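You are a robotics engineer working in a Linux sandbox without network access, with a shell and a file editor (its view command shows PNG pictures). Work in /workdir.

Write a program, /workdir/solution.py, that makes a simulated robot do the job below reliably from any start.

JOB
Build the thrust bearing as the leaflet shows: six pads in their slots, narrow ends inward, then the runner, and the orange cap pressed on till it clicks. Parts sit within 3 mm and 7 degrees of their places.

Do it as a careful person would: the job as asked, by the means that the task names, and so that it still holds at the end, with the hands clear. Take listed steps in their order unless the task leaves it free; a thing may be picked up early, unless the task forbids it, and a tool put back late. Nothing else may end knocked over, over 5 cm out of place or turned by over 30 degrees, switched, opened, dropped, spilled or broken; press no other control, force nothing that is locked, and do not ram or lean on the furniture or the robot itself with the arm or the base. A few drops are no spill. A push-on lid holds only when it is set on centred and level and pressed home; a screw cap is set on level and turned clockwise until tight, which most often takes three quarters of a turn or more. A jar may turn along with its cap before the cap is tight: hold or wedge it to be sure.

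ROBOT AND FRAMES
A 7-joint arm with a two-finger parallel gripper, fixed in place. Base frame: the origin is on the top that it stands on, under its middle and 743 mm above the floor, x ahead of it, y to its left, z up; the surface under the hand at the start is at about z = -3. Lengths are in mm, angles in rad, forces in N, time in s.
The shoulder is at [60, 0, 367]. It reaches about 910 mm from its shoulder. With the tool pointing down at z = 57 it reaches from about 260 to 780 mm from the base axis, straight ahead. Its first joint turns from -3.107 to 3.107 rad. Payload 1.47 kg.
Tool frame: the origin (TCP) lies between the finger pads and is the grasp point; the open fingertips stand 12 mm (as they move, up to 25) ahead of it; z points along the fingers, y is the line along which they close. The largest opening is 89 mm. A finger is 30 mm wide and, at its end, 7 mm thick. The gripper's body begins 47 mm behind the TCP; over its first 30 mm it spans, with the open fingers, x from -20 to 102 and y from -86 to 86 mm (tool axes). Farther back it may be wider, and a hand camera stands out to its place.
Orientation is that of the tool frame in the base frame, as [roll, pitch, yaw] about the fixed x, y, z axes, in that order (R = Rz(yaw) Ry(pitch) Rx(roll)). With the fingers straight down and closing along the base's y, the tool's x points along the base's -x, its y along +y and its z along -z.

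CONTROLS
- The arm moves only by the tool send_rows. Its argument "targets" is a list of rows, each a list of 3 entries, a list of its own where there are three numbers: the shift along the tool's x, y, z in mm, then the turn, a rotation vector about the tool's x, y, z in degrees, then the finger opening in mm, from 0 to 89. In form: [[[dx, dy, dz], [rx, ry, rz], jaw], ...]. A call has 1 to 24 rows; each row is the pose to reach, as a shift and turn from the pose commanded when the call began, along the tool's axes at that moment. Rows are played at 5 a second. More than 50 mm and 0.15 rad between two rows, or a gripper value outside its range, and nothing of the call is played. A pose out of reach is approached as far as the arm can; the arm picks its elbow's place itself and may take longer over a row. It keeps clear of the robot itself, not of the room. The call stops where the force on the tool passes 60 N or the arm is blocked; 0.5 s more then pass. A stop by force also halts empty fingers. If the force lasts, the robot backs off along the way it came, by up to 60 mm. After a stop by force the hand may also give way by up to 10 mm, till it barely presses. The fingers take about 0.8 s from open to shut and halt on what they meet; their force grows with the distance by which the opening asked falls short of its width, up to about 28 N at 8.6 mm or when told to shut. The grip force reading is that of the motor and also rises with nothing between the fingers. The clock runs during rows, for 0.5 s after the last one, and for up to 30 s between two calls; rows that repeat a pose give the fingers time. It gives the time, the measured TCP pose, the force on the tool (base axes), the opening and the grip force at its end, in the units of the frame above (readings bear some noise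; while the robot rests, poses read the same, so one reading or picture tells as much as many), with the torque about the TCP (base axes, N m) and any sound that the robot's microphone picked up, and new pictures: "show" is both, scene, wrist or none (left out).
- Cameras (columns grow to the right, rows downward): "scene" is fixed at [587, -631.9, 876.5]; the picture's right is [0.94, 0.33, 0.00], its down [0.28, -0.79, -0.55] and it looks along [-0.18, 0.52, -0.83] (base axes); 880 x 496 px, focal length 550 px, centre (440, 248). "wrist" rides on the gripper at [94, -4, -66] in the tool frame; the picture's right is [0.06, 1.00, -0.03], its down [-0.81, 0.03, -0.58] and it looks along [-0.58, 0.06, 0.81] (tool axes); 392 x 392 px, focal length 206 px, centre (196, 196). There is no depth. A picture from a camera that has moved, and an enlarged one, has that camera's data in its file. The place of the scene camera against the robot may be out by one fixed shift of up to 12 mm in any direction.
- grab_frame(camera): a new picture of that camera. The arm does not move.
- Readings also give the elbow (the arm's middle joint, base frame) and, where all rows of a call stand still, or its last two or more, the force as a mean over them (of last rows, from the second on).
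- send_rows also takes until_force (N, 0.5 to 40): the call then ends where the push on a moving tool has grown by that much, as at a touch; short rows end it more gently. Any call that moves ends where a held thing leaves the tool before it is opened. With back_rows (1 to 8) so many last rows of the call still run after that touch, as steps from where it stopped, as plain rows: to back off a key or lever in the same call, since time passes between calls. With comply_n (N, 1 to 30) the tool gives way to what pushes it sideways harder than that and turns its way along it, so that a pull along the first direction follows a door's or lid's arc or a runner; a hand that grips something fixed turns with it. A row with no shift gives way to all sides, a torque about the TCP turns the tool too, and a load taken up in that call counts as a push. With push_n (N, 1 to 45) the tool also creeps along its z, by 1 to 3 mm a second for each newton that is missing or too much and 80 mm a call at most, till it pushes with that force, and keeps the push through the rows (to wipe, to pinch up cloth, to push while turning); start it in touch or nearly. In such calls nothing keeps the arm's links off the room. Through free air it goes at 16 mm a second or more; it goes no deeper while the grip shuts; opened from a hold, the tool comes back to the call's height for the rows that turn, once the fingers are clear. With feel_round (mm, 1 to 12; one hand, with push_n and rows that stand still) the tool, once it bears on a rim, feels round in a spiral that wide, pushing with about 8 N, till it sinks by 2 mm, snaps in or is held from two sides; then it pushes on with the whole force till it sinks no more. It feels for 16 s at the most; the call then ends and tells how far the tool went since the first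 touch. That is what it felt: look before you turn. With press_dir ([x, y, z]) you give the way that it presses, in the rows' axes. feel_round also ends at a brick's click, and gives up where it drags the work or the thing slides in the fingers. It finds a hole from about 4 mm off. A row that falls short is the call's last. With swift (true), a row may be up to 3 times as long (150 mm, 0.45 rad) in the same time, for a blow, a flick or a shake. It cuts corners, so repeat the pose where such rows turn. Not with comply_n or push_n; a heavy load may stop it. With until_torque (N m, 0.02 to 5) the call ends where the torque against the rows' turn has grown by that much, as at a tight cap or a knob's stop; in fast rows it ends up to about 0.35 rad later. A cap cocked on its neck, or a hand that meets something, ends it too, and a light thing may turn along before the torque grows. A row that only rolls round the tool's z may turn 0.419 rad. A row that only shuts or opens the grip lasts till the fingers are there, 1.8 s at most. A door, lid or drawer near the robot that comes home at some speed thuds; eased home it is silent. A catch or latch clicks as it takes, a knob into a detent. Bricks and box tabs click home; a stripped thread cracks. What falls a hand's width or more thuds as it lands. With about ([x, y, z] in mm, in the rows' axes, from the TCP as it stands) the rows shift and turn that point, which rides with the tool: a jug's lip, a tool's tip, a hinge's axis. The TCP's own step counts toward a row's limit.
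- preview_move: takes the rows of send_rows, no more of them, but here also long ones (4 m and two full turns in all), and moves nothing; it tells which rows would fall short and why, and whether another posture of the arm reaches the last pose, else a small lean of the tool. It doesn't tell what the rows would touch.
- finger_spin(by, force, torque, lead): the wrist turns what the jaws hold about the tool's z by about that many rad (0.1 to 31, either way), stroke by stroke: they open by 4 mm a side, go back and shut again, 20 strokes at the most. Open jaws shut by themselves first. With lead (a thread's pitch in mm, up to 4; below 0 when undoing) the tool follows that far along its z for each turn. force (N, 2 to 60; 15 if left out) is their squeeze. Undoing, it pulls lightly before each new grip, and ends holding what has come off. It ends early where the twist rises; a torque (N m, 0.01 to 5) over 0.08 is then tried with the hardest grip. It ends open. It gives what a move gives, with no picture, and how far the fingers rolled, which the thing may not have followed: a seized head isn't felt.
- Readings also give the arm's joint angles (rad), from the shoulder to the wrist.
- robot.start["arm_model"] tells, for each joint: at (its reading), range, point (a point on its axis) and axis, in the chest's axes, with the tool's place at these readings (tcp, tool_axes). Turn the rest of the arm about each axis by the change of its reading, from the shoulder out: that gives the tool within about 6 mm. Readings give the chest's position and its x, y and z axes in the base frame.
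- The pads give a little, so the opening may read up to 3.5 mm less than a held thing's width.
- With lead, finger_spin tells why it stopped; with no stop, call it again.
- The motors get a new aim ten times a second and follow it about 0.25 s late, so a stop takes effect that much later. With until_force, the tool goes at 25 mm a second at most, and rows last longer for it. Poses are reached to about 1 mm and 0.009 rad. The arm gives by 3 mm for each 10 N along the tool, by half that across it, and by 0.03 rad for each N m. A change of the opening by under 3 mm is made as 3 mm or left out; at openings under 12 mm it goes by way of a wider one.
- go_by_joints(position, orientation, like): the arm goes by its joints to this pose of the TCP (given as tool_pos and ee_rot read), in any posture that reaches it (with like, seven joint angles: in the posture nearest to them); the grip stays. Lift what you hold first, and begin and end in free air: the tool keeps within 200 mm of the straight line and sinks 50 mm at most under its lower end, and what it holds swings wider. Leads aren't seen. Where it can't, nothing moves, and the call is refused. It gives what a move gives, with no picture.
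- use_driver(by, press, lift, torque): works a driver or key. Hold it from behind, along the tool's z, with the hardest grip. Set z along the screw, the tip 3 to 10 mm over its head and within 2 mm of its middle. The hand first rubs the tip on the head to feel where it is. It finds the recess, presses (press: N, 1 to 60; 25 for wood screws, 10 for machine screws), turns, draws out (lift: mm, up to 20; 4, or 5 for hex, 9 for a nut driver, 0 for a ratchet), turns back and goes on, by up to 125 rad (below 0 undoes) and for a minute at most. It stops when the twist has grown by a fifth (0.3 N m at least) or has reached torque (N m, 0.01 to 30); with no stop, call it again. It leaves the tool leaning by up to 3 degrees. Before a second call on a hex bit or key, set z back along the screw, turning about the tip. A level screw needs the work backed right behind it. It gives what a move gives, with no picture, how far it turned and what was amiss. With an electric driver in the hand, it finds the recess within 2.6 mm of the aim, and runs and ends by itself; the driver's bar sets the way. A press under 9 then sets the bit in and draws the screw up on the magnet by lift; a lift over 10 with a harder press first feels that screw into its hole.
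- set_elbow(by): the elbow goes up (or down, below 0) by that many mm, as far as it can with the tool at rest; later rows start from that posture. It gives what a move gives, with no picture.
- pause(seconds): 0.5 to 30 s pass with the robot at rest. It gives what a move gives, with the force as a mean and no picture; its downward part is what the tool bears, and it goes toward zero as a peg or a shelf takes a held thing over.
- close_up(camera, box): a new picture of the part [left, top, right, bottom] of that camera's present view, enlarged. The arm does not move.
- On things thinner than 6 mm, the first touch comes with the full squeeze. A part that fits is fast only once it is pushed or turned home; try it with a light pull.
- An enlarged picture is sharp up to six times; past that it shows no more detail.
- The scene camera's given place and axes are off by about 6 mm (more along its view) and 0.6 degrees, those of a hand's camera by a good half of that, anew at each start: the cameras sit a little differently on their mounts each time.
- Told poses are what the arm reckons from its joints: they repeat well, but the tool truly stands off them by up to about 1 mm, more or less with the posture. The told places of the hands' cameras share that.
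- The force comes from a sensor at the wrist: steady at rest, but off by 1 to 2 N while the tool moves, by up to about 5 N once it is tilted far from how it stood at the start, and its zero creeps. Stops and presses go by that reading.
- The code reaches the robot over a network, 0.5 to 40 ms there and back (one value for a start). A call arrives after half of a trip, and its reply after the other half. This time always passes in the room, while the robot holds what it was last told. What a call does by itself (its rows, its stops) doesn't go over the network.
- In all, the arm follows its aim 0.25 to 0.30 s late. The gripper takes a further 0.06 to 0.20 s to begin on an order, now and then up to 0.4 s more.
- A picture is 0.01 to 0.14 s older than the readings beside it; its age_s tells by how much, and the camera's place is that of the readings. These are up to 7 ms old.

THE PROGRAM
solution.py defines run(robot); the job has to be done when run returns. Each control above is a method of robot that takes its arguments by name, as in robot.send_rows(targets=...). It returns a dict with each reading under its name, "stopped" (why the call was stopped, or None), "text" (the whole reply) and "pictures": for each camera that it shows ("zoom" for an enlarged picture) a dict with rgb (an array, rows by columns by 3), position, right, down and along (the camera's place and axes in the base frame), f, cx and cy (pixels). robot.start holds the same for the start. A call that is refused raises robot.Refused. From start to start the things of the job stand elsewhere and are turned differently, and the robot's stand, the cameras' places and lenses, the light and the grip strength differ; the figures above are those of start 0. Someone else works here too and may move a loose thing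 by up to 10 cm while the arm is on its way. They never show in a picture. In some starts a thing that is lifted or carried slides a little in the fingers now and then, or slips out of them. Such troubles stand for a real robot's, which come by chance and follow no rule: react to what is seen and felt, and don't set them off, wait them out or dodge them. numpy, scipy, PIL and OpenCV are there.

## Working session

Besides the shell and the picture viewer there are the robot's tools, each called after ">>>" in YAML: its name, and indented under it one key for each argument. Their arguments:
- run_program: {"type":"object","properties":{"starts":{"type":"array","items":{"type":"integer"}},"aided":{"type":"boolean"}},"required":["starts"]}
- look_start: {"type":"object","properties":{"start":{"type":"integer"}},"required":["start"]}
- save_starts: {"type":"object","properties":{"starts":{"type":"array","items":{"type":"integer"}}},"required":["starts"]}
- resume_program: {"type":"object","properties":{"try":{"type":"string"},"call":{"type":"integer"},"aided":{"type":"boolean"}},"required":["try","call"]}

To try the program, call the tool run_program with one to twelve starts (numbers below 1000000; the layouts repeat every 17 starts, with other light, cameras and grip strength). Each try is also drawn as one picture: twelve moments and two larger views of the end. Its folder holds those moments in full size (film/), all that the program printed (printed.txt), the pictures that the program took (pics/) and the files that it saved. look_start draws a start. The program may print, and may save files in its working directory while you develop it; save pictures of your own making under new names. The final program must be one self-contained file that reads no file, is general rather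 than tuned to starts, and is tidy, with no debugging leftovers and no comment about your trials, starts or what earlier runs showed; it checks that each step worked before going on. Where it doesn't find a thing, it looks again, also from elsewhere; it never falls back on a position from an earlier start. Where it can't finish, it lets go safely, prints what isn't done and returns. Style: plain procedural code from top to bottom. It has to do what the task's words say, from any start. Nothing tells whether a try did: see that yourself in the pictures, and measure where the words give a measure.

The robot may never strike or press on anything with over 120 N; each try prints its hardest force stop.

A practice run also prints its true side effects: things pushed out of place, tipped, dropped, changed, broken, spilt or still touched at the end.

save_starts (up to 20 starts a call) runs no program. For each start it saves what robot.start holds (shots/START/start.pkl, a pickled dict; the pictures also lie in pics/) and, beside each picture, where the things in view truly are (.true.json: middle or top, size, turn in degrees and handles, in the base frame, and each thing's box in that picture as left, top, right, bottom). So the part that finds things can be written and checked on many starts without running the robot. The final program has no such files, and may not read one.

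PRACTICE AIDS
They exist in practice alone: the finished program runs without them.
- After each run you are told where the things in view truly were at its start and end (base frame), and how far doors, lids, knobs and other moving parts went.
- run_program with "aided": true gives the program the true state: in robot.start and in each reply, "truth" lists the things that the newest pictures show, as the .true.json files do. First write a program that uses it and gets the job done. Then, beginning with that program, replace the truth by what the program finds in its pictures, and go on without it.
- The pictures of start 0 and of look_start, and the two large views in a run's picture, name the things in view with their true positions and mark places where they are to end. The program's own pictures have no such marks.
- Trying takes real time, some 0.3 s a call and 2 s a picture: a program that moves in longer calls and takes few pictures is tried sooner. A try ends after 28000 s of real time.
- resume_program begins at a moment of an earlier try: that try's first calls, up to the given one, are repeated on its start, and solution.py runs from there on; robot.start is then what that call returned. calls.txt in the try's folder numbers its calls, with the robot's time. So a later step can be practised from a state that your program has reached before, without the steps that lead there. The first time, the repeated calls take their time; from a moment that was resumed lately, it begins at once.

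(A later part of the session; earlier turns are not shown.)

```bash
cd /workdir && cat dev/src/30_vision.py dev/src/40_arm.py
```

```text
# ---------------------------------------------------------------- pictures

def pose_of(reading):
    return frame(Rotation.from_euler('xyz', reading['ee_rot']).as_matrix(), reading['tool_pos'])


def screens(w):
    """The hand and its load as boxes, each set with its pose in the tool frame."""
    jaw = w['reading']['gripper_width']
    sets = [(np.eye(4), hand_boxes(jaw + 1, jaw)[:9])]
    if w['held']:
        sets.append((w['held']['grip'], boxes_round(solids_of(w['held']['kind'], w['scale']))))
    return sets


def view_of(w, picture, on_hand=True):
    """A picture with its camera's pose and, for the wrist, what is in the way."""
    axes = np.stack([picture[name] for name in ('right', 'down', 'along')], 1)
    told = frame(turn(turn_vector(axes)), picture['position'])
    return dict(rgb=picture['rgb'], f=picture['f'], told=told, tool=w['tool'],
                size=np.array(picture['rgb'].shape[1::-1]),
                centre=np.array([picture['cx'], picture['cy']]) - 0.5,
                camera=told @ w['correction'] if on_hand else told,
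                screens=screens(w) if on_hand else [])


def view_from(w, tool):
    """The geometry of a whole wrist picture with the tool at a pose."""
    return dict(w['lens'], camera=tool @ w['mount'] @ w['correction'], tool=tool, screens=screens(w))


def project(view, points):
    """Pixels and depths of points."""
    local = (points - view['camera'][:3, 3]) @ view['camera'][:3, :3]
    depth = np.maximum(local[..., 2], 1.0)
    return view['centre'] + view['f'] * local[..., :2] / depth[..., None], depth


def in_sight(view, points):
    """Which points lie in the picture and not behind the hand."""
    pixels, depth = project(view, points)
    seen = (depth > 1) & ((pixels > 1) & (pixels < view['size'] - 2.5)).all(1)
    for pose, boxes in view['screens']:
        to_local = inv(view['tool'] @ pose)
        eye = apply(to_local, view['camera'][:3, 3])
        rays = apply(to_local, points[seen]) - eye + 1e-9
        free = np.ones(len(rays), bool)
        for low, high in boxes - eye:
            a, b = low / rays, high / rays
            free &= np.minimum(a, b).max(1).clip(0) > np.maximum(a, b).min(1).clip(None, 1)
        seen[seen] = free
    return seen


def read_pixels(image, pixels):
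    return cv2.remap(image, pixels.astype(np.float32), None, cv2.INTER_LINEAR,
                     borderMode=cv2.BORDER_REPLICATE)


def wide_view(w):
    return tinted(view_of(w, w['robot'].grab_frame(camera='wrist')['pictures']['wrist']))


def close_view(w, point, radius):
    """An enlarged wrist picture of what lies within radius of a point."""
    whole = view_from(w, w['tool'])
    pixel, depth = project(whole, point)
    slant = norm(point - whole['camera'][:3, 3]) / depth
    side = whole['size'].min()
    half = np.clip(whole['f'] * radius * slant / depth, side / 12, side / 2)
    pixel = np.clip(pixel, half, whole['size'] - half)
    box = [int(round(v)) for v in (*(pixel - half), *(pixel + half))]
    return view_of(w, w['robot'].close_up(camera='wrist', box=box)['pictures']['zoom'])


def tinted(view):
    """Adds maps from 0 to 1 of how open to view, blue, green and so on each pixel is.

    The colour cast is taken from the hand in the picture, or else from pale things.
    """
    pixels = lattice(np.arange(0, view['size'][0], 2), np.arange(0, view['size'][1], 2), [view['f']])
    seen = in_sight(view, apply(view['camera'], 3 * (pixels - [*view['centre'], 0])))
    seen = seen.reshape(-1, (view['size'][1] + 1) // 2).T.astype(np.float32)
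    seen = cv2.resize(seen, [int(v) for v in view['size']])
    rgb = cv2.GaussianBlur(view['rgb'].astype(np.float32), (0, 0), 0.8)
    level = np.log(rgb + 8)
    chroma = level[..., ::2] - level[..., 1:2]
    plain = seen == 0 if view['screens'] else (norm(chroma, axis=2) < 0.2) & (rgb.min(2) > 110)
    cast = np.median(np.vstack([chroma[plain & (rgb.max(2) < 250)], [0, 0]]), 0)
    red, blue = np.moveaxis(chroma - cast - [-0.01, 0.03], 2, 0)
    glare = ramp(rgb.min(2), 227, 242)
    green = ramp(-red, 0.08, 0.15) * ramp(blue, 0.15, 0.05)
    light = level[..., 1] - np.average(level[..., 1], weights=green + 1e-3)
    grey = np.maximum(ramp(np.hypot(red, 0.7 * blue), 0.16, 0.08), glare)
    wood = ramp(red - blue, 0.15, 0.3) * ramp(red, -0.08, 0.0) * (1 - glare)
    wood_red = np.percentile(np.append(red[wood > 0.5], 0.2), 75)
    maps = dict(open=seen, green=green, wood=wood, paper=grey * ramp(light, -0.4, 0.2),
                blue=ramp(blue - red, 0.25, 0.6) * ramp(blue, 0.03, 0.15),
                orange=ramp(red - wood_red, 0.08, 0.4) * ramp(light + red, -0.7, -0.2),
                grey=grey * ramp(light, -0.9, -0.4),
                groove=ndimage.black_tophat(level[..., 0], 7).clip(0, 0.5) * 2)
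    return dict(view, tints={name: image.astype(np.float32) for name, image in maps.items()})


def tint_at(views, name, grid):
    """A tint's mean at a grid of points, over the views that see them."""
    total, count = np.zeros(grid.shape[:2]), np.zeros(grid.shape[:2])
    for view in views:
        pixels, depth = project(view, grid)
        seen = (read_pixels(view['tints']['open'], pixels) > 0.99) & (depth > 1)
        total += seen * read_pixels(view['tints'][name], pixels)
        count += seen
    return total / np.maximum(count, 1)


# ---------------------------------------------------------------- fitting edges

def prepare_edges(view):
    """Adds the log picture and the slope that stands out from its grain."""
    if 'level' not in view:
        view['level'] = cv2.GaussianBlur(np.log(view['rgb'].astype(np.float32) + 40), (0, 0), 0.8)
        view['grain'] = max(0.018, 3 * np.median(norm(np.diff(view['level'], axis=0), axis=2)))


def match_edges(view, shape, T, reach):
    """Looks beside each seen edge sample, about reach mm far, for the picture's edge.

    Gives the samples, the directions across them, how far that way the edge lies
    (mm), how clear it is (0 to 1) and the samples' apparent lengths.
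    """
    prepare_edges(view)
    eye = view['camera'][:3, 3]
    shown = shown_edges(shape, apply(inv(T), eye))
    shown = shown[in_sight(view, apply(T, shape['points'][shown]))]
    points = apply(T, shape['points'][shown])
    if len(points) == 0:
        return points, points, np.zeros(0), np.zeros(0), np.zeros(0)
    across = np.cross(unit(points - eye), shape['along'][shown] @ T[:3, :3].T)
    length, across = shape['length'][shown] * norm(across, axis=1), unit(across)
    pixels, depth = project(view, points)
    flat = (across @ view['camera'][:3, :3])[:, :2]
    per_mm = view['f'] / (depth * np.maximum(norm(flat, axis=1), 0.1))
    flat = unit(flat)
    spread = float(np.clip(reach * np.median(per_mm), 0.9, 40))
    steps = np.arange(-np.ceil(2.5 * spread) - 2, np.ceil(2.5 * spread) + 2.1, 0.5)
    line = pixels[:, None] + flat[:, None] * steps[:, None]
    beside = (flat[:, ::-1] * [1, -1])[:, None]
    profile = np.mean([read_pixels(view['level'], line + k * beside) for k in (-2.5, 0, 2.5)], 0)
    slope = norm(profile[:, 2:] - profile[:, :-2], axis=2)
    before, here, after = slope[:, :-2], slope[:, 1:-1], slope[:, 2:]
    merit = (here >= before) * (here > after) * here / (here + 2 * view['grain'])
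    merit = merit * np.exp(-0.5 * (steps[2:-2] / spread) ** 2)
    best = (np.arange(len(points)), merit.argmax(1))
    bend = np.minimum(before[best] - 2 * here[best] + after[best], -1e-6)
    offset = steps[2:-2][best[1]] + np.clip((before[best] - after[best]) / bend / 4, -0.3, 0.3)
    clear = (merit[best] > 0) * here[best] ** 2 / (here[best] ** 2 + view['grain'] ** 2)
    return points, across, offset / per_mm, clear, length


def match_views(views, shape, T, reach):
    matches = [match_edges(view, shape, T, reach) for view in views]
    return [np.concatenate(column) for column in zip(*matches)]


def fit(views, shape, T, reaches=(2, 1.5, 1, 0.7, 0.5, 0.35, 0.3), hold=np.eye(6) * 0.02):
    """Moves a shape onto the pictures' edges.

    hold is the stiffness against leaving the given pose, for the shift (mm) and the
    turn (as arc at the shape's radius), in base axes.
    """
    gone = np.zeros(6)
    for reach in reaches:
        points, across, offset, clear, length = match_views(views, shape, T, reach)
        middle = apply(T, shape['middle'])
        J = np.hstack([across, np.cross(points - middle, across) / shape['radius']])
        weighted = J.T * (length * clear / (1 + (offset / (0.6 * reach)) ** 2))
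        step = np.linalg.solve(weighted @ J + hold + 0.05 * np.eye(6), weighted @ offset - hold @ gone)
        gone += step
        R = turn(step[3:] / shape['radius'])
        T = frame(R, middle + step[:3] - R @ middle) @ T
    return T


def support(views, shape, T):
    """The share of a shape's edges that the pictures show, and their whole length."""
    _, _, offset, clear, length = match_views(views, shape, T, 0.5)
    return (length * clear * np.exp(-0.5 * (offset / 0.4) ** 2)).sum() / (length.sum() + 5), length.sum()


def edge_maps(view, per_mm):
    """For twelve directions, how near each pixel of the halved picture is to such an edge."""
    prepare_edges(view)
    dx, dy = [cv2.Sobel(view['level'], -1, a, 1 - a) / 8 for a in (1, 0)]
    xx, yy, xy = (dx * dx).sum(2), (dy * dy).sum(2), (dx * dy).sum(2)
    slope, doubled = np.sqrt(xx + yy), np.arctan2(2 * xy, xx - yy)
    ridge = np.maximum(slope - cv2.GaussianBlur(slope, (0, 0), 2.5), 0)
    clear = ridge ** 2 / (ridge ** 2 + (0.5 * view['grain']) ** 2)
    disc = cv2.getStructuringElement(cv2.MORPH_ELLIPSE, (2 * round(0.5 * per_mm) + 1,) * 2)
    maps = []
    for k in range(12):
        response = clear * np.maximum(np.cos(doubled - k * np.pi / 6), 0) ** 3
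        response = cv2.GaussianBlur(response.astype(np.float32), (0, 0), 1.2)[::2, ::2]
        maps.append(cv2.GaussianBlur(cv2.dilate(response, disc), (0, 0), 0.3 * per_mm))
    return np.array(maps)


def locate(views, shape, rotations, spot, levels, taken=(), span=14, tries=12):
    """The best pose, and its support, of a shape that rests on one of the levels near a spot.

    The places in taken, where other things lie, are passed over.
    """
    steps = np.arange(-span, span + 1, 2)
    offsets = lattice(steps, steps, np.array(levels) - levels[0])
    for place in taken:
        offsets = offsets[norm((spot + offsets - place)[:, :2], axis=1) > 14]
    if len(offsets) == 0 or not views:
        return np.eye(4), 0.0
    poses = []
    for R in rotations:
        place = spot - R @ shape['middle']
        poses.append(frame(R, [*place[:2], levels[0] - (shape['corners'] @ R[2]).min()]))
    scores = np.zeros((len(poses), len(offsets)))
    for view in views:
        eye = view['camera'][:3, 3]
        anchor = apply(poses[0], shape['middle'])
        pixel, depth = project(view, anchor)
        moves = np.round((project(view, anchor + offsets)[0] - pixel) / 2).astype(int)
        rim = np.abs(moves).max() + 1
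        maps = np.pad(edge_maps(view, view['f'] / depth) - 0.2, ((0, 0), (rim, rim), (rim, rim)))
        flat, strides = maps.ravel(), np.array([1, maps.shape[2]])
        for score, T in zip(scores, poses):
            shown = shown_edges(shape, (eye - T[:3, 3]) @ T[:3, :3])[::2]
            points = apply(T, shape['points'][shown])
            across = np.cross(unit(points - eye), shape['along'][shown] @ T[:3, :3].T)
            direction = np.round(bearing((across @ view['camera'][:3, :3]).T) * 12 / np.pi) % 12
            cells = np.round(np.clip(project(view, points)[0], 0, view['size'] - 2) / 2) + rim
            index = (direction * maps[0].size + cells @ strides).astype(int)
            weight = (shape['length'][shown] * norm(across, axis=1)).astype(np.float32)
            score += weight @ flat[index[:, None] + moves @ strides]
    found, tried = [], []
    for k in np.argsort(-scores.max(1)):
        T = shifted(poses[k], offsets[scores[k].argmax()])
        if not any(far < 4 and off < 14 * DEG for far, off in (apart(T, old) for old in tried)):
            tried.append(T)
            T = fit(views, shape, T)
            share, length = support(views, shape, T)
            found.append(((share - 0.3) * length, share, T))
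        if len(tried) == tries:
            break
    _, share, T = max(found, key=lambda entry: entry[0])
    return T, share


# ---------------------------------------------------------------- the arm
# A shelf may overhang the bench, so the elbow is kept level with the shoulder,
# on the side that faces away from the wall.

def arm_of(start):
    model, chest = start['arm_model'], np.array(start['chest position'])
    return dict(at=np.array(model['at']), range=np.array(model['range']),
                points=np.array(model['point']) + chest, axes=unit(np.array(model['axis'])),
                tool=frame(pose_of(start)[:3, :3], np.array(model['tcp']) + chest))


def forward(arm, joints):
    """The tool's pose, and a point and the axis of each joint."""
    R, p, points, axes = np.eye(3), np.zeros(3), [], []
    for point, axis, angle in zip(arm['points'], arm['axes'], joints - arm['at']):
        points.append(R @ point + p)
        axes.append(R @ axis)
        R = R @ turn(axis * angle)
        p = points[-1] - R @ point
    return frame(R, p) @ arm['tool'], np.array(points), np.array(axes)


def posture(w, tool):
    """Joint angles for a tool pose with the elbow out sideways, or None."""
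    arm, side, shoulder = w['arm'], w['side'], w['shoulder']
    stretch = apply(tool, -247 * UP) - shoulder
    if norm(stretch) > 724 or stretch[2] > 115:
        return None
    joints = np.array([bearing(tool[:3, 3] - shoulder) + side * 1.1, 1.5, -side * 1.6, 2.0,
                       side * 1.5, 1.5, 0.0])
    roll = forward(arm, joints)[0][:3, :3].T @ tool[:3, :3]
    joints[6] = np.arctan2(roll[1, 0] - roll[0, 1], roll[0, 0] + roll[1, 1])
    for _ in range(20):
        at, points, axes = forward(arm, joints)
        elbow, wrist = points[3] - shoulder, points[5] - shoulder
        above = unit(np.cross(wrist, np.cross(UP, wrist)))
        share = elbow @ wrist / (wrist @ wrist)
        rise = (np.cross(axes, points[3] - points) @ above * (np.arange(7) < 3)
                - np.cross(axes, points[5] - points) @ above * (np.arange(7) < 4) * share)
        J = np.vstack([np.cross(axes, at[:3, 3] - points).T, 200 * axes.T, rise])
        error = np.r_[tool[:3, 3] - at[:3, 3], 200 * turn_vector(tool[:3, :3] @ at[:3, :3].T),
                      -elbow @ above]
        if np.abs(error).max() < 0.2:
            joints[::2] = wrap(joints[::2])
            spare = np.minimum(joints - arm['range'][:, 0], arm['range'][:, 1] - joints)
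            fits = (spare > [0.1, 0.05, 0.1, 0.25, 0.15, 0.3, 0.2]).all() and joints[3] > 0.62
            return joints if fits else None
        step = J.T @ np.linalg.solve(J @ J.T + 25 * np.eye(7), error)
        joints = joints + step * min(1, 0.5 / np.abs(step).max())
    return None


def arm_gap(w, joints, balls):
    """Least distance from the forearm and the wrist to the balls, the bench and the column."""
    points = forward(w['arm'], joints)[1]
    spine = np.vstack([np.linspace(points[3], points[5], 5), points[6]])
    girth = np.array([100, 90, 90, 100, 90, 60])
    tall = balls[balls[:, 2] > spine[:, 2].min() - 150]
    gaps = norm(tall[:, None, :3] - spine, axis=2) - tall[:, 3:] - girth
    column = norm((spine - w['shoulder'])[3:, :2], axis=1) - 100 - girth[3:]
    return min(gaps.min(initial=30), (spine[:, 2] - girth).min() - w['floor'], column.min())


def hand_gap(w, boxes, tool, balls):
    bench = apply(tool, box_corners(boxes))[:, 2].min() - w['floor']
    return min(box_gap(boxes, tool, balls), bench)


def note(w, reading):
    w['reading'], w['tool'] = reading, pose_of(reading)
    return reading


def rows_to(w, poses, jaw):
    steps = [inv(w['tool']) @ T for T in poses]
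    return [[T[:3, 3].tolist(), (turn_vector(T[:3, :3]) / DEG).tolist(), float(jaw)] for T in steps]


def line_to(start, goal, stride):
    distance, angle = apart(start, goal)
    count = int(np.clip(np.ceil(max(distance / stride, angle / 0.12)), 1, 18))
    spin = turn_vector(goal[:3, :3] @ start[:3, :3].T)
    return [frame(turn(spin * t) @ start[:3, :3], start[:3, 3] + t * (goal - start)[:3, 3])
            for t in np.arange(1, count + 1) / count]


def glide(w, goal, stride=20, **options):
    """A short straight move. True if the tool arrived."""
    rows = rows_to(w, line_to(w['tool'], goal, stride) + [goal], w['jaw'])
    reading = note(w, w['robot'].send_rows(targets=rows, **options))
    return not reading['stopped'] and apart(w['tool'], goal)[0] < 4


def set_jaw(w, jaw):
    w['jaw'] = float(np.clip(jaw, 0, 89))
    note(w, w['robot'].send_rows(targets=[[[0, 0, 0], [0, 0, 0], w['jaw']]] * 2))
    return w['reading']['gripper_width']


def raised(w, tool, extra=0):
    """The pose, lifted if need be till the hand and its load pass over the carrier's post."""
    points = box_corners(hand_boxes(20, 60))
    if w['held']:
        points = np.vstack([points, apply(w['held']['grip'], w['shapes'][w['held']['kind']]['corners'])])
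    safe = w['floor'] + (FACE_HEIGHT + POST_HEIGHT) * w['scale'] + 18 + extra
    return shifted(tool, UP * max(0, safe - apply(tool, points)[:, 2].min()))


def way_is_clear(w, start, goal):
    """Whether the hand stays high and free while the joints turn evenly between two postures."""
    boxes = hand_boxes(w['reading']['gripper_width'], w['reading']['gripper_width'])
    for joints in np.linspace(start, goal, int(np.abs(goal - start).max() / 0.15) + 3)[1:-1]:
        tool = forward(w['arm'], joints)[0]
        if raised(w, tool)[2, 3] > tool[2, 3] + 10 or box_gap(boxes, tool, w['room']) < 0:
            return False
        if arm_gap(w, joints, w['room']) < -25:
            return False
    return True


def ease_to(w, tool, joints):
    """Goes by rows, at a gentle pace, the way that evenly turning joints would take."""
    start = np.array(w['reading']['joint angles'])
    way = [w['tool']]
    for between in np.linspace(start, joints, int(np.abs(joints - start).max() / 0.01) + 2):
        pose = forward(w['arm'], between)[0]
        distance, angle = apart(way[-1], pose)
        if distance > 16 or angle > 0.1:
            way.append(pose)
    for k in range(1, len(way), 23):
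        poses = way[k:k + 23]
        reading = note(w, w['robot'].send_rows(targets=rows_to(w, poses + poses[-1:], w['jaw'])))
        distance, angle = apart(w['tool'], poses[-1])
        if reading['stopped'] or distance > 10 or angle > 0.02:
            return
    glide(w, tool)


def swing_to(w, tool, joints):
    """Goes to a pose and a posture and lets the arm settle. A load is carried gently."""
    robot = w['robot']
    if w['held']:
        ease_to(w, tool, joints)
        if w['reading']['stopped']:
            return False
    try:
        robot.go_by_joints(position=tool[:3, 3].tolist(), like=joints.tolist(),
                           orientation=Rotation.from_matrix(tool[:3, :3]).as_euler('xyz').tolist())
    except robot.Refused:
        ease_to(w, tool, joints)
    note(w, robot.pause(seconds=0.5))
    distance, angle = apart(w['tool'], tool)
    return distance < 5 and angle < 0.05


def travel(w, tool):
    """Goes through free air to a raised pose. True if the tool arrived."""
    goal = posture(w, tool)
    if goal is None:
        return False
    if raised(w, w['tool'])[2, 3] > w['tool'][2, 3] + 4 and not glide(w, raised(w, w['tool']), 12):
        return False
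    start = np.array(w['reading']['joint angles'])
    half = forward(w['arm'], (start + goal) / 2)[0]
    routes = [[], [raised(w, half, 25)], [raised(w, w['tool'], 60), raised(w, tool, 60)],
              [raised(w, shifted(half, w['front'] * 80), 40)], [w['rest']]]
    for stops in routes:
        postures = [start] + [posture(w, T) for T in stops] + [goal]
        if all(q is not None for q in postures) and (
                stops is routes[-1] or all(way_is_clear(w, *leg) for leg in zip(postures, postures[1:]))):
            return all(swing_to(w, T, q) for T, q in zip(stops + [tool], postures[1:]))
    return False


def pointing_down(yaw):
    """Fingers down, the camera toward yaw."""
    return turn(UP * yaw) @ np.diag([1.0, -1.0, -1.0])


def station(w, point, azimuth, elevation, distance, skew, pitch):
    """A tool pose whose camera stands at that azimuth, elevation and distance from a point.

    Angles are in degrees, the azimuth counted from the bench's front.
    """
    azimuth = bearing(w['front']) + azimuth * DEG
    eye = point + distance * (heading(azimuth) * np.cos(elevation * DEG) + UP * np.sin(elevation * DEG))
    R = pointing_down(azimuth + skew * DEG) @ turn([0, pitch * DEG, 0])
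    out = (eye - R @ w['mount'][:3, 3] - w['shoulder']) * [1, 1, 0]
    lean = 0.7 * ramp(norm(out), 660, 850) - 0.5 * ramp(norm(out), 290, 130)
    R = turn(np.cross(unit(out), UP) * lean) @ R
    return raised(w, frame(R, eye - R @ w['mount'][:3, 3]))


def can_stand(w, tool, margin=8):
    jaw = w['reading']['gripper_width']
    if box_gap(hand_boxes(jaw, jaw), tool, w['room']) < margin:
        return False
    joints = posture(w, tool)
    return joints is not None and arm_gap(w, joints, w['room']) > margin - 8


def go_to_any(w, tools, margin=8):
    return any(can_stand(w, tool, margin) and travel(w, tool) for tool in tools)


def go_above(w, point, swerve, pitch):
    """Goes high over a point, or as near as the arm can, with the camera to the front."""
    point = np.array([point[0], point[1], w['floor']])
    out = (point - w['shoulder']) * [1, 1, 0]
    point += unit(out) * (np.clip(norm(out), 260, 640) - norm(out))
    changes = sorted(itertools.product((0, 25, -25, 50, -50, 80, -80), (0, 60, 120)),
                     key=lambda change: abs(change[0]) + change[1])
    return go_to_any(w, (station(w, point + ahead * w['front'], swerve + angle, 82, 300 + 1.5 * pitch, 0, pitch)
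                         for angle, ahead in changes))
```

```bash
cd /workdir && cat dev/src/50_start.py dev/src/60_survey.py
```

```text
# ---------------------------------------------------------------- getting ready

def plan_grid(centre, half, cell, z):
    steps = np.arange(-half, half + 0.1, cell)
    return lattice(centre[0] + steps, centre[1] + steps, [z]).reshape(len(steps), -1, 3)


def ring_mean(image, inner, outer, cell):
    steps = np.arange(-(outer // cell), outer // cell + 1) * cell
    radius = np.hypot(*np.meshgrid(steps, steps))
    ring = ((radius >= inner) & (radius <= outer)).astype(float)
    return cv2.filter2D(image, -1, ring / ring.sum(), borderType=cv2.BORDER_CONSTANT)


def blue_ring(w, views):
    """Where a blue ring stands on the green mat, and how clearly."""
    grid = plan_grid([420, 0], 720, 4, w['floor'] + 9)
    blue, green = tint_at(views, 'blue', grid), tint_at(views, 'green', grid)
    ring = ring_mean(blue, 54, 78, 4) - ring_mean(blue + green, 0, 44, 4) - ring_mean(blue, 86, 110, 4)
    score = ring.clip(0) * ring_mean(green, 80, 110, 4)
    return grid.reshape(-1, 3)[score.argmax()], score.max()


def first_look(w, pictures):
    """Finds the carrier roughly, and the bench's front, where most of the mat lies."""
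    views = [tinted(view_of(w, picture, name == 'wrist')) for name, picture in pictures.items()]
    centre, score = max((blue_ring(w, [view]) for view in views), key=lambda found: found[1])
    if score < 0.05:
        return False
    grid = plan_grid(centre, 330, 6, w['floor'])
    green = np.max([tint_at([view], 'green', grid) for view in views], 0)
    green *= norm(grid - centre, axis=2) < 330
    w['front'] = unit(((grid - centre) * green[..., None]).sum((0, 1)) * [1, 1, 0])
    w['side'] = np.sign(np.cross(centre - w['shoulder'], w['front'])[2])
    w['middle'], w['carrier'] = centre, frame(p=[centre[0], centre[1], w['floor'] + FACE_HEIGHT])
    w['leaflet'] = frame(turn(UP * bearing(-w['front'])), centre - 120 * w['front'] - 9 * UP)
    return True


def room_balls(w):
    """Balls on the tall things: the leaflet, the robot's stand and what lies round the mat."""
    sheet = lattice([0], np.linspace(-0.5, 0.5, 25) * LEAFLET_WIDTH, np.linspace(0, 1, 18))
    sheet = sheet * [0, 1, LEAFLET_HEIGHT] + np.outer(sheet[:, 2], [LEAFLET_LEAN, 0, 0]) + [8, 0, 0]
    plate = lattice(np.linspace(-50, 125, 14), np.linspace(-116, 204, 25), [76, 88])
    foot = [120 * heading(a) + z * UP for a in np.arange(-2, 2, 0.12) for z in (10, 30, 50)]
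    return np.vstack([balls_at(np.vstack([apply(w['leaflet'], sheet), plate, foot]), 17),
                      balls_at(w['clutter'], 8)])


def lower_elbow(w):
    """Swings the arm out from under the shelf and lays the elbow over to the front."""
    azimuth = bearing(w['carrier'][:3, 3] - w['shoulder']) + w['side'] * 40 * DEG
    upright = np.array([azimuth, -0.05, 0, 2.2, 0, np.pi - 2.25, 0])
    place = w['shoulder'] * [1, 1, 0] + 440 * heading(azimuth) + (w['floor'] + 220) * UP
    w['rest'] = frame(pointing_down(azimuth + w['side'] * 60 * DEG), place)
    swing_to(w, forward(w['arm'], upright)[0], upright)
    return swing_to(w, w['rest'], posture(w, w['rest']))


def spot_carrier(w):
    """Looks from above, round the place where it last stood, for the carrier's rough place."""
    for sideways, ahead in ((0, 0), (0, 100), (-150, 0), (150, 0)):
        point = w['carrier'][:3, 3] + sideways * np.cross(UP, w['front']) + ahead * w['front']
        if go_above(w, point, 0, 3 if w['held'] else 15):
            centre, score = blue_ring(w, [wide_view(w)])
            if score > 0.06:
                return np.array([centre[0], centre[1], w['carrier'][2, 3]])
    return w['carrier'][:3, 3]


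def slot_pattern(view, centre):
    """The six dark slots near a centre: their middle, radius and turn, and their contrast."""
    grid = plan_grid(centre, 90, 1, centre[2])
    level = np.log(read_pixels(view['rgb'].mean(2).astype(np.float32), project(view, grid)[0]) + 20)
    dark = ndimage.gaussian_filter(np.minimum(ndimage.black_tophat(level, 11), 0.6), 2.5)
    dark -= ndimage.gaussian_filter(dark, 8)
    best = (0, centre, SLOT_RADIUS, 0)
    for yaw, radius in itertools.product(np.arange(0, 60, 1.5) * DEG, np.arange(34, 50, 0.6)):
        cells = [np.round(60 + radius * heading(yaw + k * np.pi / 3)).astype(int) for k in range(6)]
        score = sum(dark[i:i + 61, j:j + 61] for i, j, _ in cells) / 6
        if score.max() > best[0]:
            best = (score.max(), grid[60:121, 60:121].reshape(-1, 3)[score.argmax()], radius, yaw)
    return best


def adjust_camera(w, views, patterns):
    """Solves for the camera's seat on the hand and the carrier's pose and size together."""
    yaw = patterns[0][3]
    sixths = np.arange(6) * np.pi / 3
    slots = SLOT_RADIUS * np.array([heading(a) for a in sixths])
    seen = [project(view, middle + radius * np.array(
        [heading(yaw + wrap(own - yaw, np.pi / 3) + a) for a in sixths]))[0]
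        for view, (_, middle, radius, own) in zip(views, patterns)]
    doubt = np.array([5, 5, 9, 0.008, 0.008, 0.008])
    sizes = np.r_[doubt, 5, 5, 5, 0.05, 0.05]

    def unpack(x):
        return frame(turn(x[3:6]), x[:3]), frame(turn(UP * x[9]), x[6:9]), x[10]

    def slot_errors(x):
        correction, carrier, scale = unpack(x)
        errors = [x[:6] / doubt]
        for view, pixels in zip(views, seen):
            at, depth = project(dict(view, camera=view['told'] @ correction), apply(carrier, slots * scale))
            errors.append(((at - pixels) * depth[:, None] / view['f']).ravel() * 2)
        return np.concatenate(errors)

    def edge_errors(x, matches):
        correction, carrier, scale = unpack(x)
        errors = [(apply(inv(view['told'] @ correction) @ carrier, points * scale) * planes).sum(1)
                  for view, (points, planes) in zip(views, matches)]
        return np.concatenate(errors + [x[:6] / doubt])

    x = np.r_[np.zeros(6), np.mean([p[1] for p in patterns], 0), yaw, 1]
    x = least_squares(slot_errors, x, x_scale=sizes, loss='soft_l1', f_scale=2).x
    rounds = [(slice(-6, None), reach) for reach in (2.5, 2, 2, 1.5, 1.5, 1, 1, 0.7)]
    for used, reach in rounds + [(slice(None), reach) for reach in (1, 0.8, 0.6, 0.5, 0.5) + (0.4,) * 7]:
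        correction, carrier, scale = unpack(x)
        shape, matches = shape_of(solids_of('carrier', scale)[used], 2.5), []
        for view in views:
            view['camera'] = camera = view['told'] @ correction
            points, across, offset, clear, length = match_edges(view, shape, carrier, reach)
            ray = unit(points + across * offset[:, None] - camera[:3, 3])
            planes = unit(across - ray * (across * ray).sum(1)[:, None]) @ camera[:3, :3]
            weight = np.minimum(length, 3) * clear / (1 + (offset / reach) ** 2)
            matches.append((apply(inv(carrier), points) / scale, planes * np.sqrt(weight)[:, None]))
        x = least_squares(edge_errors, x, x_scale=sizes, args=(matches,)).x
    if min(support([view], shape, unpack(x)[1])[0] for view in views) < 0.4:
        return False
    w['correction'], w['carrier'], w['scale'] = unpack(x)
    w['floor'] = w['carrier'][2, 3] - FACE_HEIGHT * w['scale']
    return True


def calibrate(w):
    """Looks at the bare carrier from several sides and slants. True if all views agree."""
    looks = [(0, 60, 250, 0, 0), (0, 40, 250, 0, -28), (-40, 72, 210, -60, 0), (-110, 55, 230, 30, 0),
             (180, 75, 230, 0, 25), (110, 55, 230, -30, 0), (40, 72, 210, 60, 0), (0, 85, 230, 0, 30)]
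    centre, views, patterns = spot_carrier(w), [], []
    for azimuth, *slant in looks:
        if go_to_any(w, [station(w, centre, azimuth + change, *slant) for change in (0, 20, -20, 40, -40)]):
            view = close_view(w, centre + 12 * UP, 72 if patterns else 95)
            pattern = slot_pattern(view, centre)
            if pattern[0] > 0.15:
                views.append(view)
                patterns.append(pattern)
                centre = np.median([p[1] for p in patterns], 0)
    return len(views) >= 5 and adjust_camera(w, views, patterns)


def new_world(robot):
    start = robot.start
    w = dict(robot=robot, arm=arm_of(start), jaw=89.0, correction=np.eye(4), floor=-5.0, scale=1.0,
             held=None, loose=[], seats=[], shapes={}, failed=[], clutter=np.zeros((0, 3)),
             surveys=0, clicked=False)
    note(w, start)
    w['shoulder'] = w['arm']['points'][0]
    w['lens'] = view_of(w, start['pictures']['wrist'])
    w['mount'] = inv(w['tool']) @ w['lens']['told']
    return w


# ---------------------------------------------------------------- finding things

def overview(w, swerve):
    """Whole pictures from above the mat; swerve turns the hand for other views."""
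    stops = [(-250, 0, 15), (-150, 0, -8), (0, 0, 15), (150, 0, -8), (250, 0, 15),
             (200, 190, 28), (0, 190, 28), (-200, 190, 28)]
    along = np.cross(UP, w['front'])
    return [wide_view(w) for aside, ahead, pitch in stops
            if go_above(w, w['middle'] + aside * along + ahead * w['front'], swerve, pitch)]


def within(points, half, centre=(0, 0)):
    return (np.abs(points[..., :2] - centre) < half).all(-1).astype(float)


def best_overlay(grid, layers, reach, yaws):
    """The pose at which patterns, given as functions of their own x and y, match plan images best."""
    steps, best = plan_grid([0, 0], reach, grid[1, 0, 0] - grid[0, 0, 0], 0), (-np.inf, None)
    for yaw in yaws:
        R = turn(UP * yaw)
        score = sum(cv2.filter2D(image, -1, pattern(steps @ R), borderType=cv2.BORDER_CONSTANT)
                    for image, pattern in layers)
        if score.max() > best[0]:
            best = (score.max(), frame(R, grid.reshape(-1, 3)[score.argmax()]))
    return best[1]


def sheet_pattern(points):
    half = LEAFLET_WIDTH / 2
    return 2 * within(points, (12, half), (12, 0)) - within(points, (24, half + 30))


def board_pattern(points):
    return 2 * within(points, BOARD_HALF) - within(points, np.add(BOARD_HALF, 12))


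def groove_pattern(points):
    return sum(within(points, (RAIL_HALF[0], 3.5), groove) for groove in GROOVES)


def beyond_mat(w, points):
    return (np.abs(apply(inv(w['mat']), points)[..., :2]) - w['mat half']).max(-1)


def on_leaflet(w, points):
    return within(apply(inv(w['leaflet']), points), (312, LEAFLET_WIDTH / 2 + 12), (300, 0)) > 0


def map_bench(w, views):
    """Finds the mat, the leaflet and whatever stands round the mat."""
    grid = plan_grid(w['middle'], 520, 2, w['floor'])
    green = ndimage.binary_opening(tint_at(views, 'green', grid) > 0.6, iterations=2)
    labels = ndimage.label(green)[0]
    mat = labels == np.bincount(labels[green], minlength=2).argmax()
    centre, size, angle = cv2.minAreaRect(grid[mat][:, :2].astype(np.float32))
    w['mat'], w['mat half'] = frame(turn(UP * angle * DEG), [*centre, w['floor']]), np.array(size) / 2

    paper = tint_at(views, 'paper', grid) * (norm(grid[..., :2], axis=2) > 200)
    paper *= (grid - w['middle']) @ w['front'] < -30
    yaws = bearing(-w['front']) + np.arange(-36, 37, 1.5) * DEG
    w['leaflet'] = best_overlay(grid, [(paper, sheet_pattern)], 250, yaws)
    w['front'] = -w['leaflet'][:3, 0]

    outside = beyond_mat(w, grid)
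    bare = np.max([tint_at([view], 'wood', grid) for view in views], 0) > 0.4
    strange = ~bare & ~on_leaflet(w, grid) & (outside > 10) & (outside < 200)
    cells = grid[::7, ::7][ndimage.binary_opening(strange, iterations=5)[::7, ::7]]
    w['clutter'] = np.vstack([cells + z * UP for z in (15, 45, 75)])
    w['room'] = room_balls(w)


def map_boards(w, views):
    """Finds the board with the rails and the plain one, and keeps points on their tops."""
    def wood_at(points):
        """1 on wood, -1 on the mat, 0 on anything else and off the mat."""
        return (tint_at(views, 'wood', points) - tint_at(views, 'green', points)) * (beyond_mat(w, points) < -3)

    scale, grid = w['scale'], plan_grid(w['middle'], 520, 2, w['floor'] + BOARD_HEIGHT)
    wood, yaws = wood_at(grid), np.arange(0, 180, 1.5) * DEG
    grooves = tint_at(views, 'groove', grid + 8 * UP) * ndimage.minimum_filter(wood, 5).clip(0)
    layers = [(wood, lambda points: board_pattern(points / scale)),
              (60 * grooves, lambda points: groove_pattern(points / scale))]
    railed = shifted(best_overlay(grid, layers, 160, yaws), -BOARD_HEIGHT * UP)
    railed = fit(examine(w, [railed[:3, 3]], 95)[0] or views, w['shapes']['rails'], railed, hold=ON_BENCH)
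    top = lattice(np.linspace(-1, 1, 44), np.linspace(-1, 1, 52), [1]) * [*BOARD_HALF, BOARD_HEIGHT] * scale

    wood *= 1 - within(apply(inv(railed), grid) / scale, BOARD_HALF)
    plain = best_overlay(grid, layers[:1], 160, yaws)
    patch, spans = wood_at(apply(plain, plan_grid([0, 0], 150, 1, 0))), []
    for strip in (patch[:, 80:-80], patch.T[:, 80:-80]):
        total = np.cumsum(strip.mean(1) - 0.1)
        spans.append(np.linspace(total[:150].argmin() - 150, total[150:].argmax(), 52))
    w['boards'] = np.vstack([apply(railed, top), apply(railed, w['shapes']['rails']['skin']),
                             apply(plain, lattice(*spans, [0]))])


def likely_spots(w, views, kind, count):
    """Places whose colour tells of such a part, apart from the things already known."""
    grid = plan_grid(w['middle'], 520, 2, w['floor'] + (15 if kind == 'cap' else 23) * w['scale'])
    image = tint_at(views, 'orange' if kind == 'cap' else 'grey', grid)
    image *= np.interp(beyond_mat(w, grid), [10, 30, 150], [1, 0.6, 0]) * ~on_leaflet(w, grid)
    image *= 1 - within(grid, (135, 190), (0, 45))
    known = [(w['carrier'][:3, 3], FOOT_RADIUS)]
    known += [(middle_of(w, part), RUNNER_RADIUS + 5 if part['kind'] == 'runner' else 19) for part in w['loose']]
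    for place, radius in known:
        image *= norm((grid - place)[..., :2], axis=2) > radius * w['scale']
    radius = dict(pad=13, cap=17, runner=50)[kind]
    score = ring_mean(image, 0, radius, 2) - 0.7 * ring_mean(image, radius + 16, radius + 30, 2)
    spots = []
    while len(spots) < count and score.max() > (0.01 if kind == 'cap' else 0.15):
        spots.append(grid.reshape(-1, 3)[score.argmax()])
        score *= norm(grid - spots[-1], axis=2) > 1.8 * radius
    return spots


def middle_of(w, part):
    return apply(part['pose'], w['shapes'][part['kind']]['middle'])


def novelty(w, tool, spot, radius, views):
    """By what angle a view of a spot from this tool pose would differ from those at hand."""
    view = view_from(w, tool)
    ray = view['camera'][:3, 3] - spot
    rim = spot + lattice([-0.5, 0.5], [-0.5, 0.5], [0]) * radius
    if norm(ray) > 330 or ray[2] < 0.55 * norm(ray) or not in_sight(view, rim).all():
        return 0
    return min([angle_between(ray, old['camera'][:3, 3] - spot) for old in views] + [0.6])


def examine(w, spots, radius):
    """For each spot, up to three enlarged pictures from well different directions."""
    slants = [(57, 215, 0, 0), (67, 215, 0, -14), (42, 260, 0, -12), (52, 280, 30, 0), (52, 280, -30, 0)]
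    views = [[] for _ in spots]
    for spot, own in zip(spots, views):
        for _ in range(3 - len(own)):
            choices = []
            for (rank, slant), azimuth in itertools.product(enumerate(slants), range(0, 360, 20)):
                tool = station(w, spot, azimuth, *slant)
                gain = novelty(w, tool, spot, radius, own)
                if gain > 0.15:
                    choices.append((0.04 * rank + 0.02 * apart(tool, w['tool'])[1] - gain, tool))
            if not go_to_any(w, [tool for _, tool in sorted(choices, key=lambda choice: choice[0])]):
                break
            for other, seen in zip(spots, views):
                if seen is own or (len(seen) < 3 and novelty(w, w['tool'], other, radius, seen) > 0.45):
                    seen.append(close_view(w, other, radius))
    return views


def spun(rests, step):
    return [turn(UP * yaw * DEG) @ R for R in rests for yaw in range(0, 360, step)]


def sight_radius(w, kind):
    return w['shapes'][kind]['radius'] + 16


def in_seat(w, seat, pose):
    place = w['carrier'] @ seat['pose']
    distance, angle = apart(pose, place)
    return distance < 2.2 and (angle if seat['kind'] == 'pad' else angle_between(pose[:3, 2], UP)) < 5.5 * DEG


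def mark(w, seat, done):
    seat['done'] = done
    model(w, 'carrier')


def identify(w, kind, spot, views):
    """Takes note of a part of that kind, as loose or seated, if the views show one at the spot."""
    shape = w['shapes'][kind]
    taken = [middle_of(w, part) for part in w['loose'] if part['kind'] == kind]
    seats = [seat for seat in w['seats'] if seat['kind'] == kind]
    taken += [apply(w['carrier'] @ seat['pose'], shape['middle']) for seat in seats if seat['done']]
    by_carrier = norm((spot - w['carrier'][:3, 3])[:2]) < FOOT_RADIUS * w['scale'] + 20
    levels = w['floor'] + np.arange(0, (46 if kind == 'pad' else 95) if by_carrier else 22, 3.5)
    pose, share = locate(views, shape, spun(rests_of(kind, shape), 10), spot, levels, taken)
    part = dict(kind=kind, pose=pose, views=views)
    if share > 0.45 and all(norm(middle_of(w, part) - place) > 12 for place in taken):
        filled = [seat for seat in seats if in_seat(w, seat, pose)]
        if filled:
            mark(w, filled[0], True)
        elif share > 0.54:
            w['loose'].append(part)


def missing(w, kind):
    """How many parts of a kind are neither seated nor known to lie somewhere."""
    open_seats = [seat for seat in w['seats'] if seat['kind'] == kind and not seat['done']]
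    return len(open_seats) - sum(part['kind'] == kind for part in w['loose'])


def search(w, kind, spots):
    spots = sorted(spots, key=lambda spot: norm(spot - w['tool'][:3, 3]))
    for spot, views in zip(spots, examine(w, spots, sight_radius(w, kind))):
        if missing(w, kind):
            identify(w, kind, spot, views)


def search_carrier(w, kind):
    """Looks for a missing part on the carrier and against it, where its colour doesn't stand out."""
    centre = w['carrier'][:3, 3]
    views = examine(w, [centre + 10 * UP], 85)[0]
    spots = plan_grid(centre, 78, 26, centre[2]).reshape(-1, 3)
    for spot in sorted(spots, key=lambda spot: norm(spot - centre))[:37]:
        if missing(w, kind):
            identify(w, kind, spot, views)


def survey(w, kind):
    """Maps the bench and looks closely wherever a missing part, above all one of that kind, may lie."""
    views = overview(w, (0, 35, -35, 70, -70)[w['surveys'] % 5])
    if not w['surveys']:
        map_bench(w, views)
    map_boards(w, views)
    w['surveys'] += 1
    find_carrier(w)
    for wanted in ('runner', 'cap', 'pad'):
        count = missing(w, wanted)
        search(w, wanted, likely_spots(w, views, wanted, count))
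    if missing(w, kind):
        search_carrier(w, kind)
    for spot in likely_spots(w, views, kind, 4 + w['surveys']):
        if missing(w, kind):
            search(w, kind, [spot])


def forget(w, part):
    w['loose'] = [other for other in w['loose'] if other is not part]


def look_again(w, part):
    """Finds a part anew near its last place; if it is not there, it counts as missing."""
    forget(w, part)
    search(w, part['kind'], [middle_of(w, part)])


def model(w, kind):
    """Makes a kind's shape; the carrier's takes in what is seated on it."""
    solids = solids_of(kind, w['scale'])
    for seat in w['seats'] if kind == 'carrier' else []:
        if seat['done']:
            solids += [apply(seat['pose'], solid) for solid in solids_of(seat['kind'], w['scale'])]
    shape = shape_of(solids, 2 if kind in ('pad', 'cap') else 3)
    w['shapes'][kind] = dict(shape, skin=skin_of(shape, 4))


def find_carrier(w):
    """Measures the carrier at its last place, or else wherever it now stands. Gives the views."""
    shape, old = w['shapes']['carrier'], w['carrier']
    filled = [seat['done'] for seat in w['seats'][:6]]
    alike = np.array([k * np.pi / 3 for k in range(6) if filled[k:] + filled[:k] == filled])
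    for attempt in range(3):
        spot = (spot_carrier(w) if attempt else old[:3, 3]) + shape['middle']
        views = examine(w, [spot - 12 * UP], 78)[0]
        level = old[2, 3] + shape['corners'][:, 2].min()
        pose, share = locate(views, shape, spun([old[:3, :3]], 4), spot, [level], span=24, tries=7)
        if share > 0.45 and abs(pose[2, 3] - old[2, 3]) < 3 and pose[2, 2] > 0.995:
            yaw = min(bearing(pose[:3, 0]) + alike, key=lambda a: abs(wrap(a - bearing(old[:3, 0]))))
            w['carrier'] = fit(views, shape, frame(turn(UP * yaw), [*pose[:2, 3], old[2, 3]]), hold=ON_BENCH)
            return views
    return []
```

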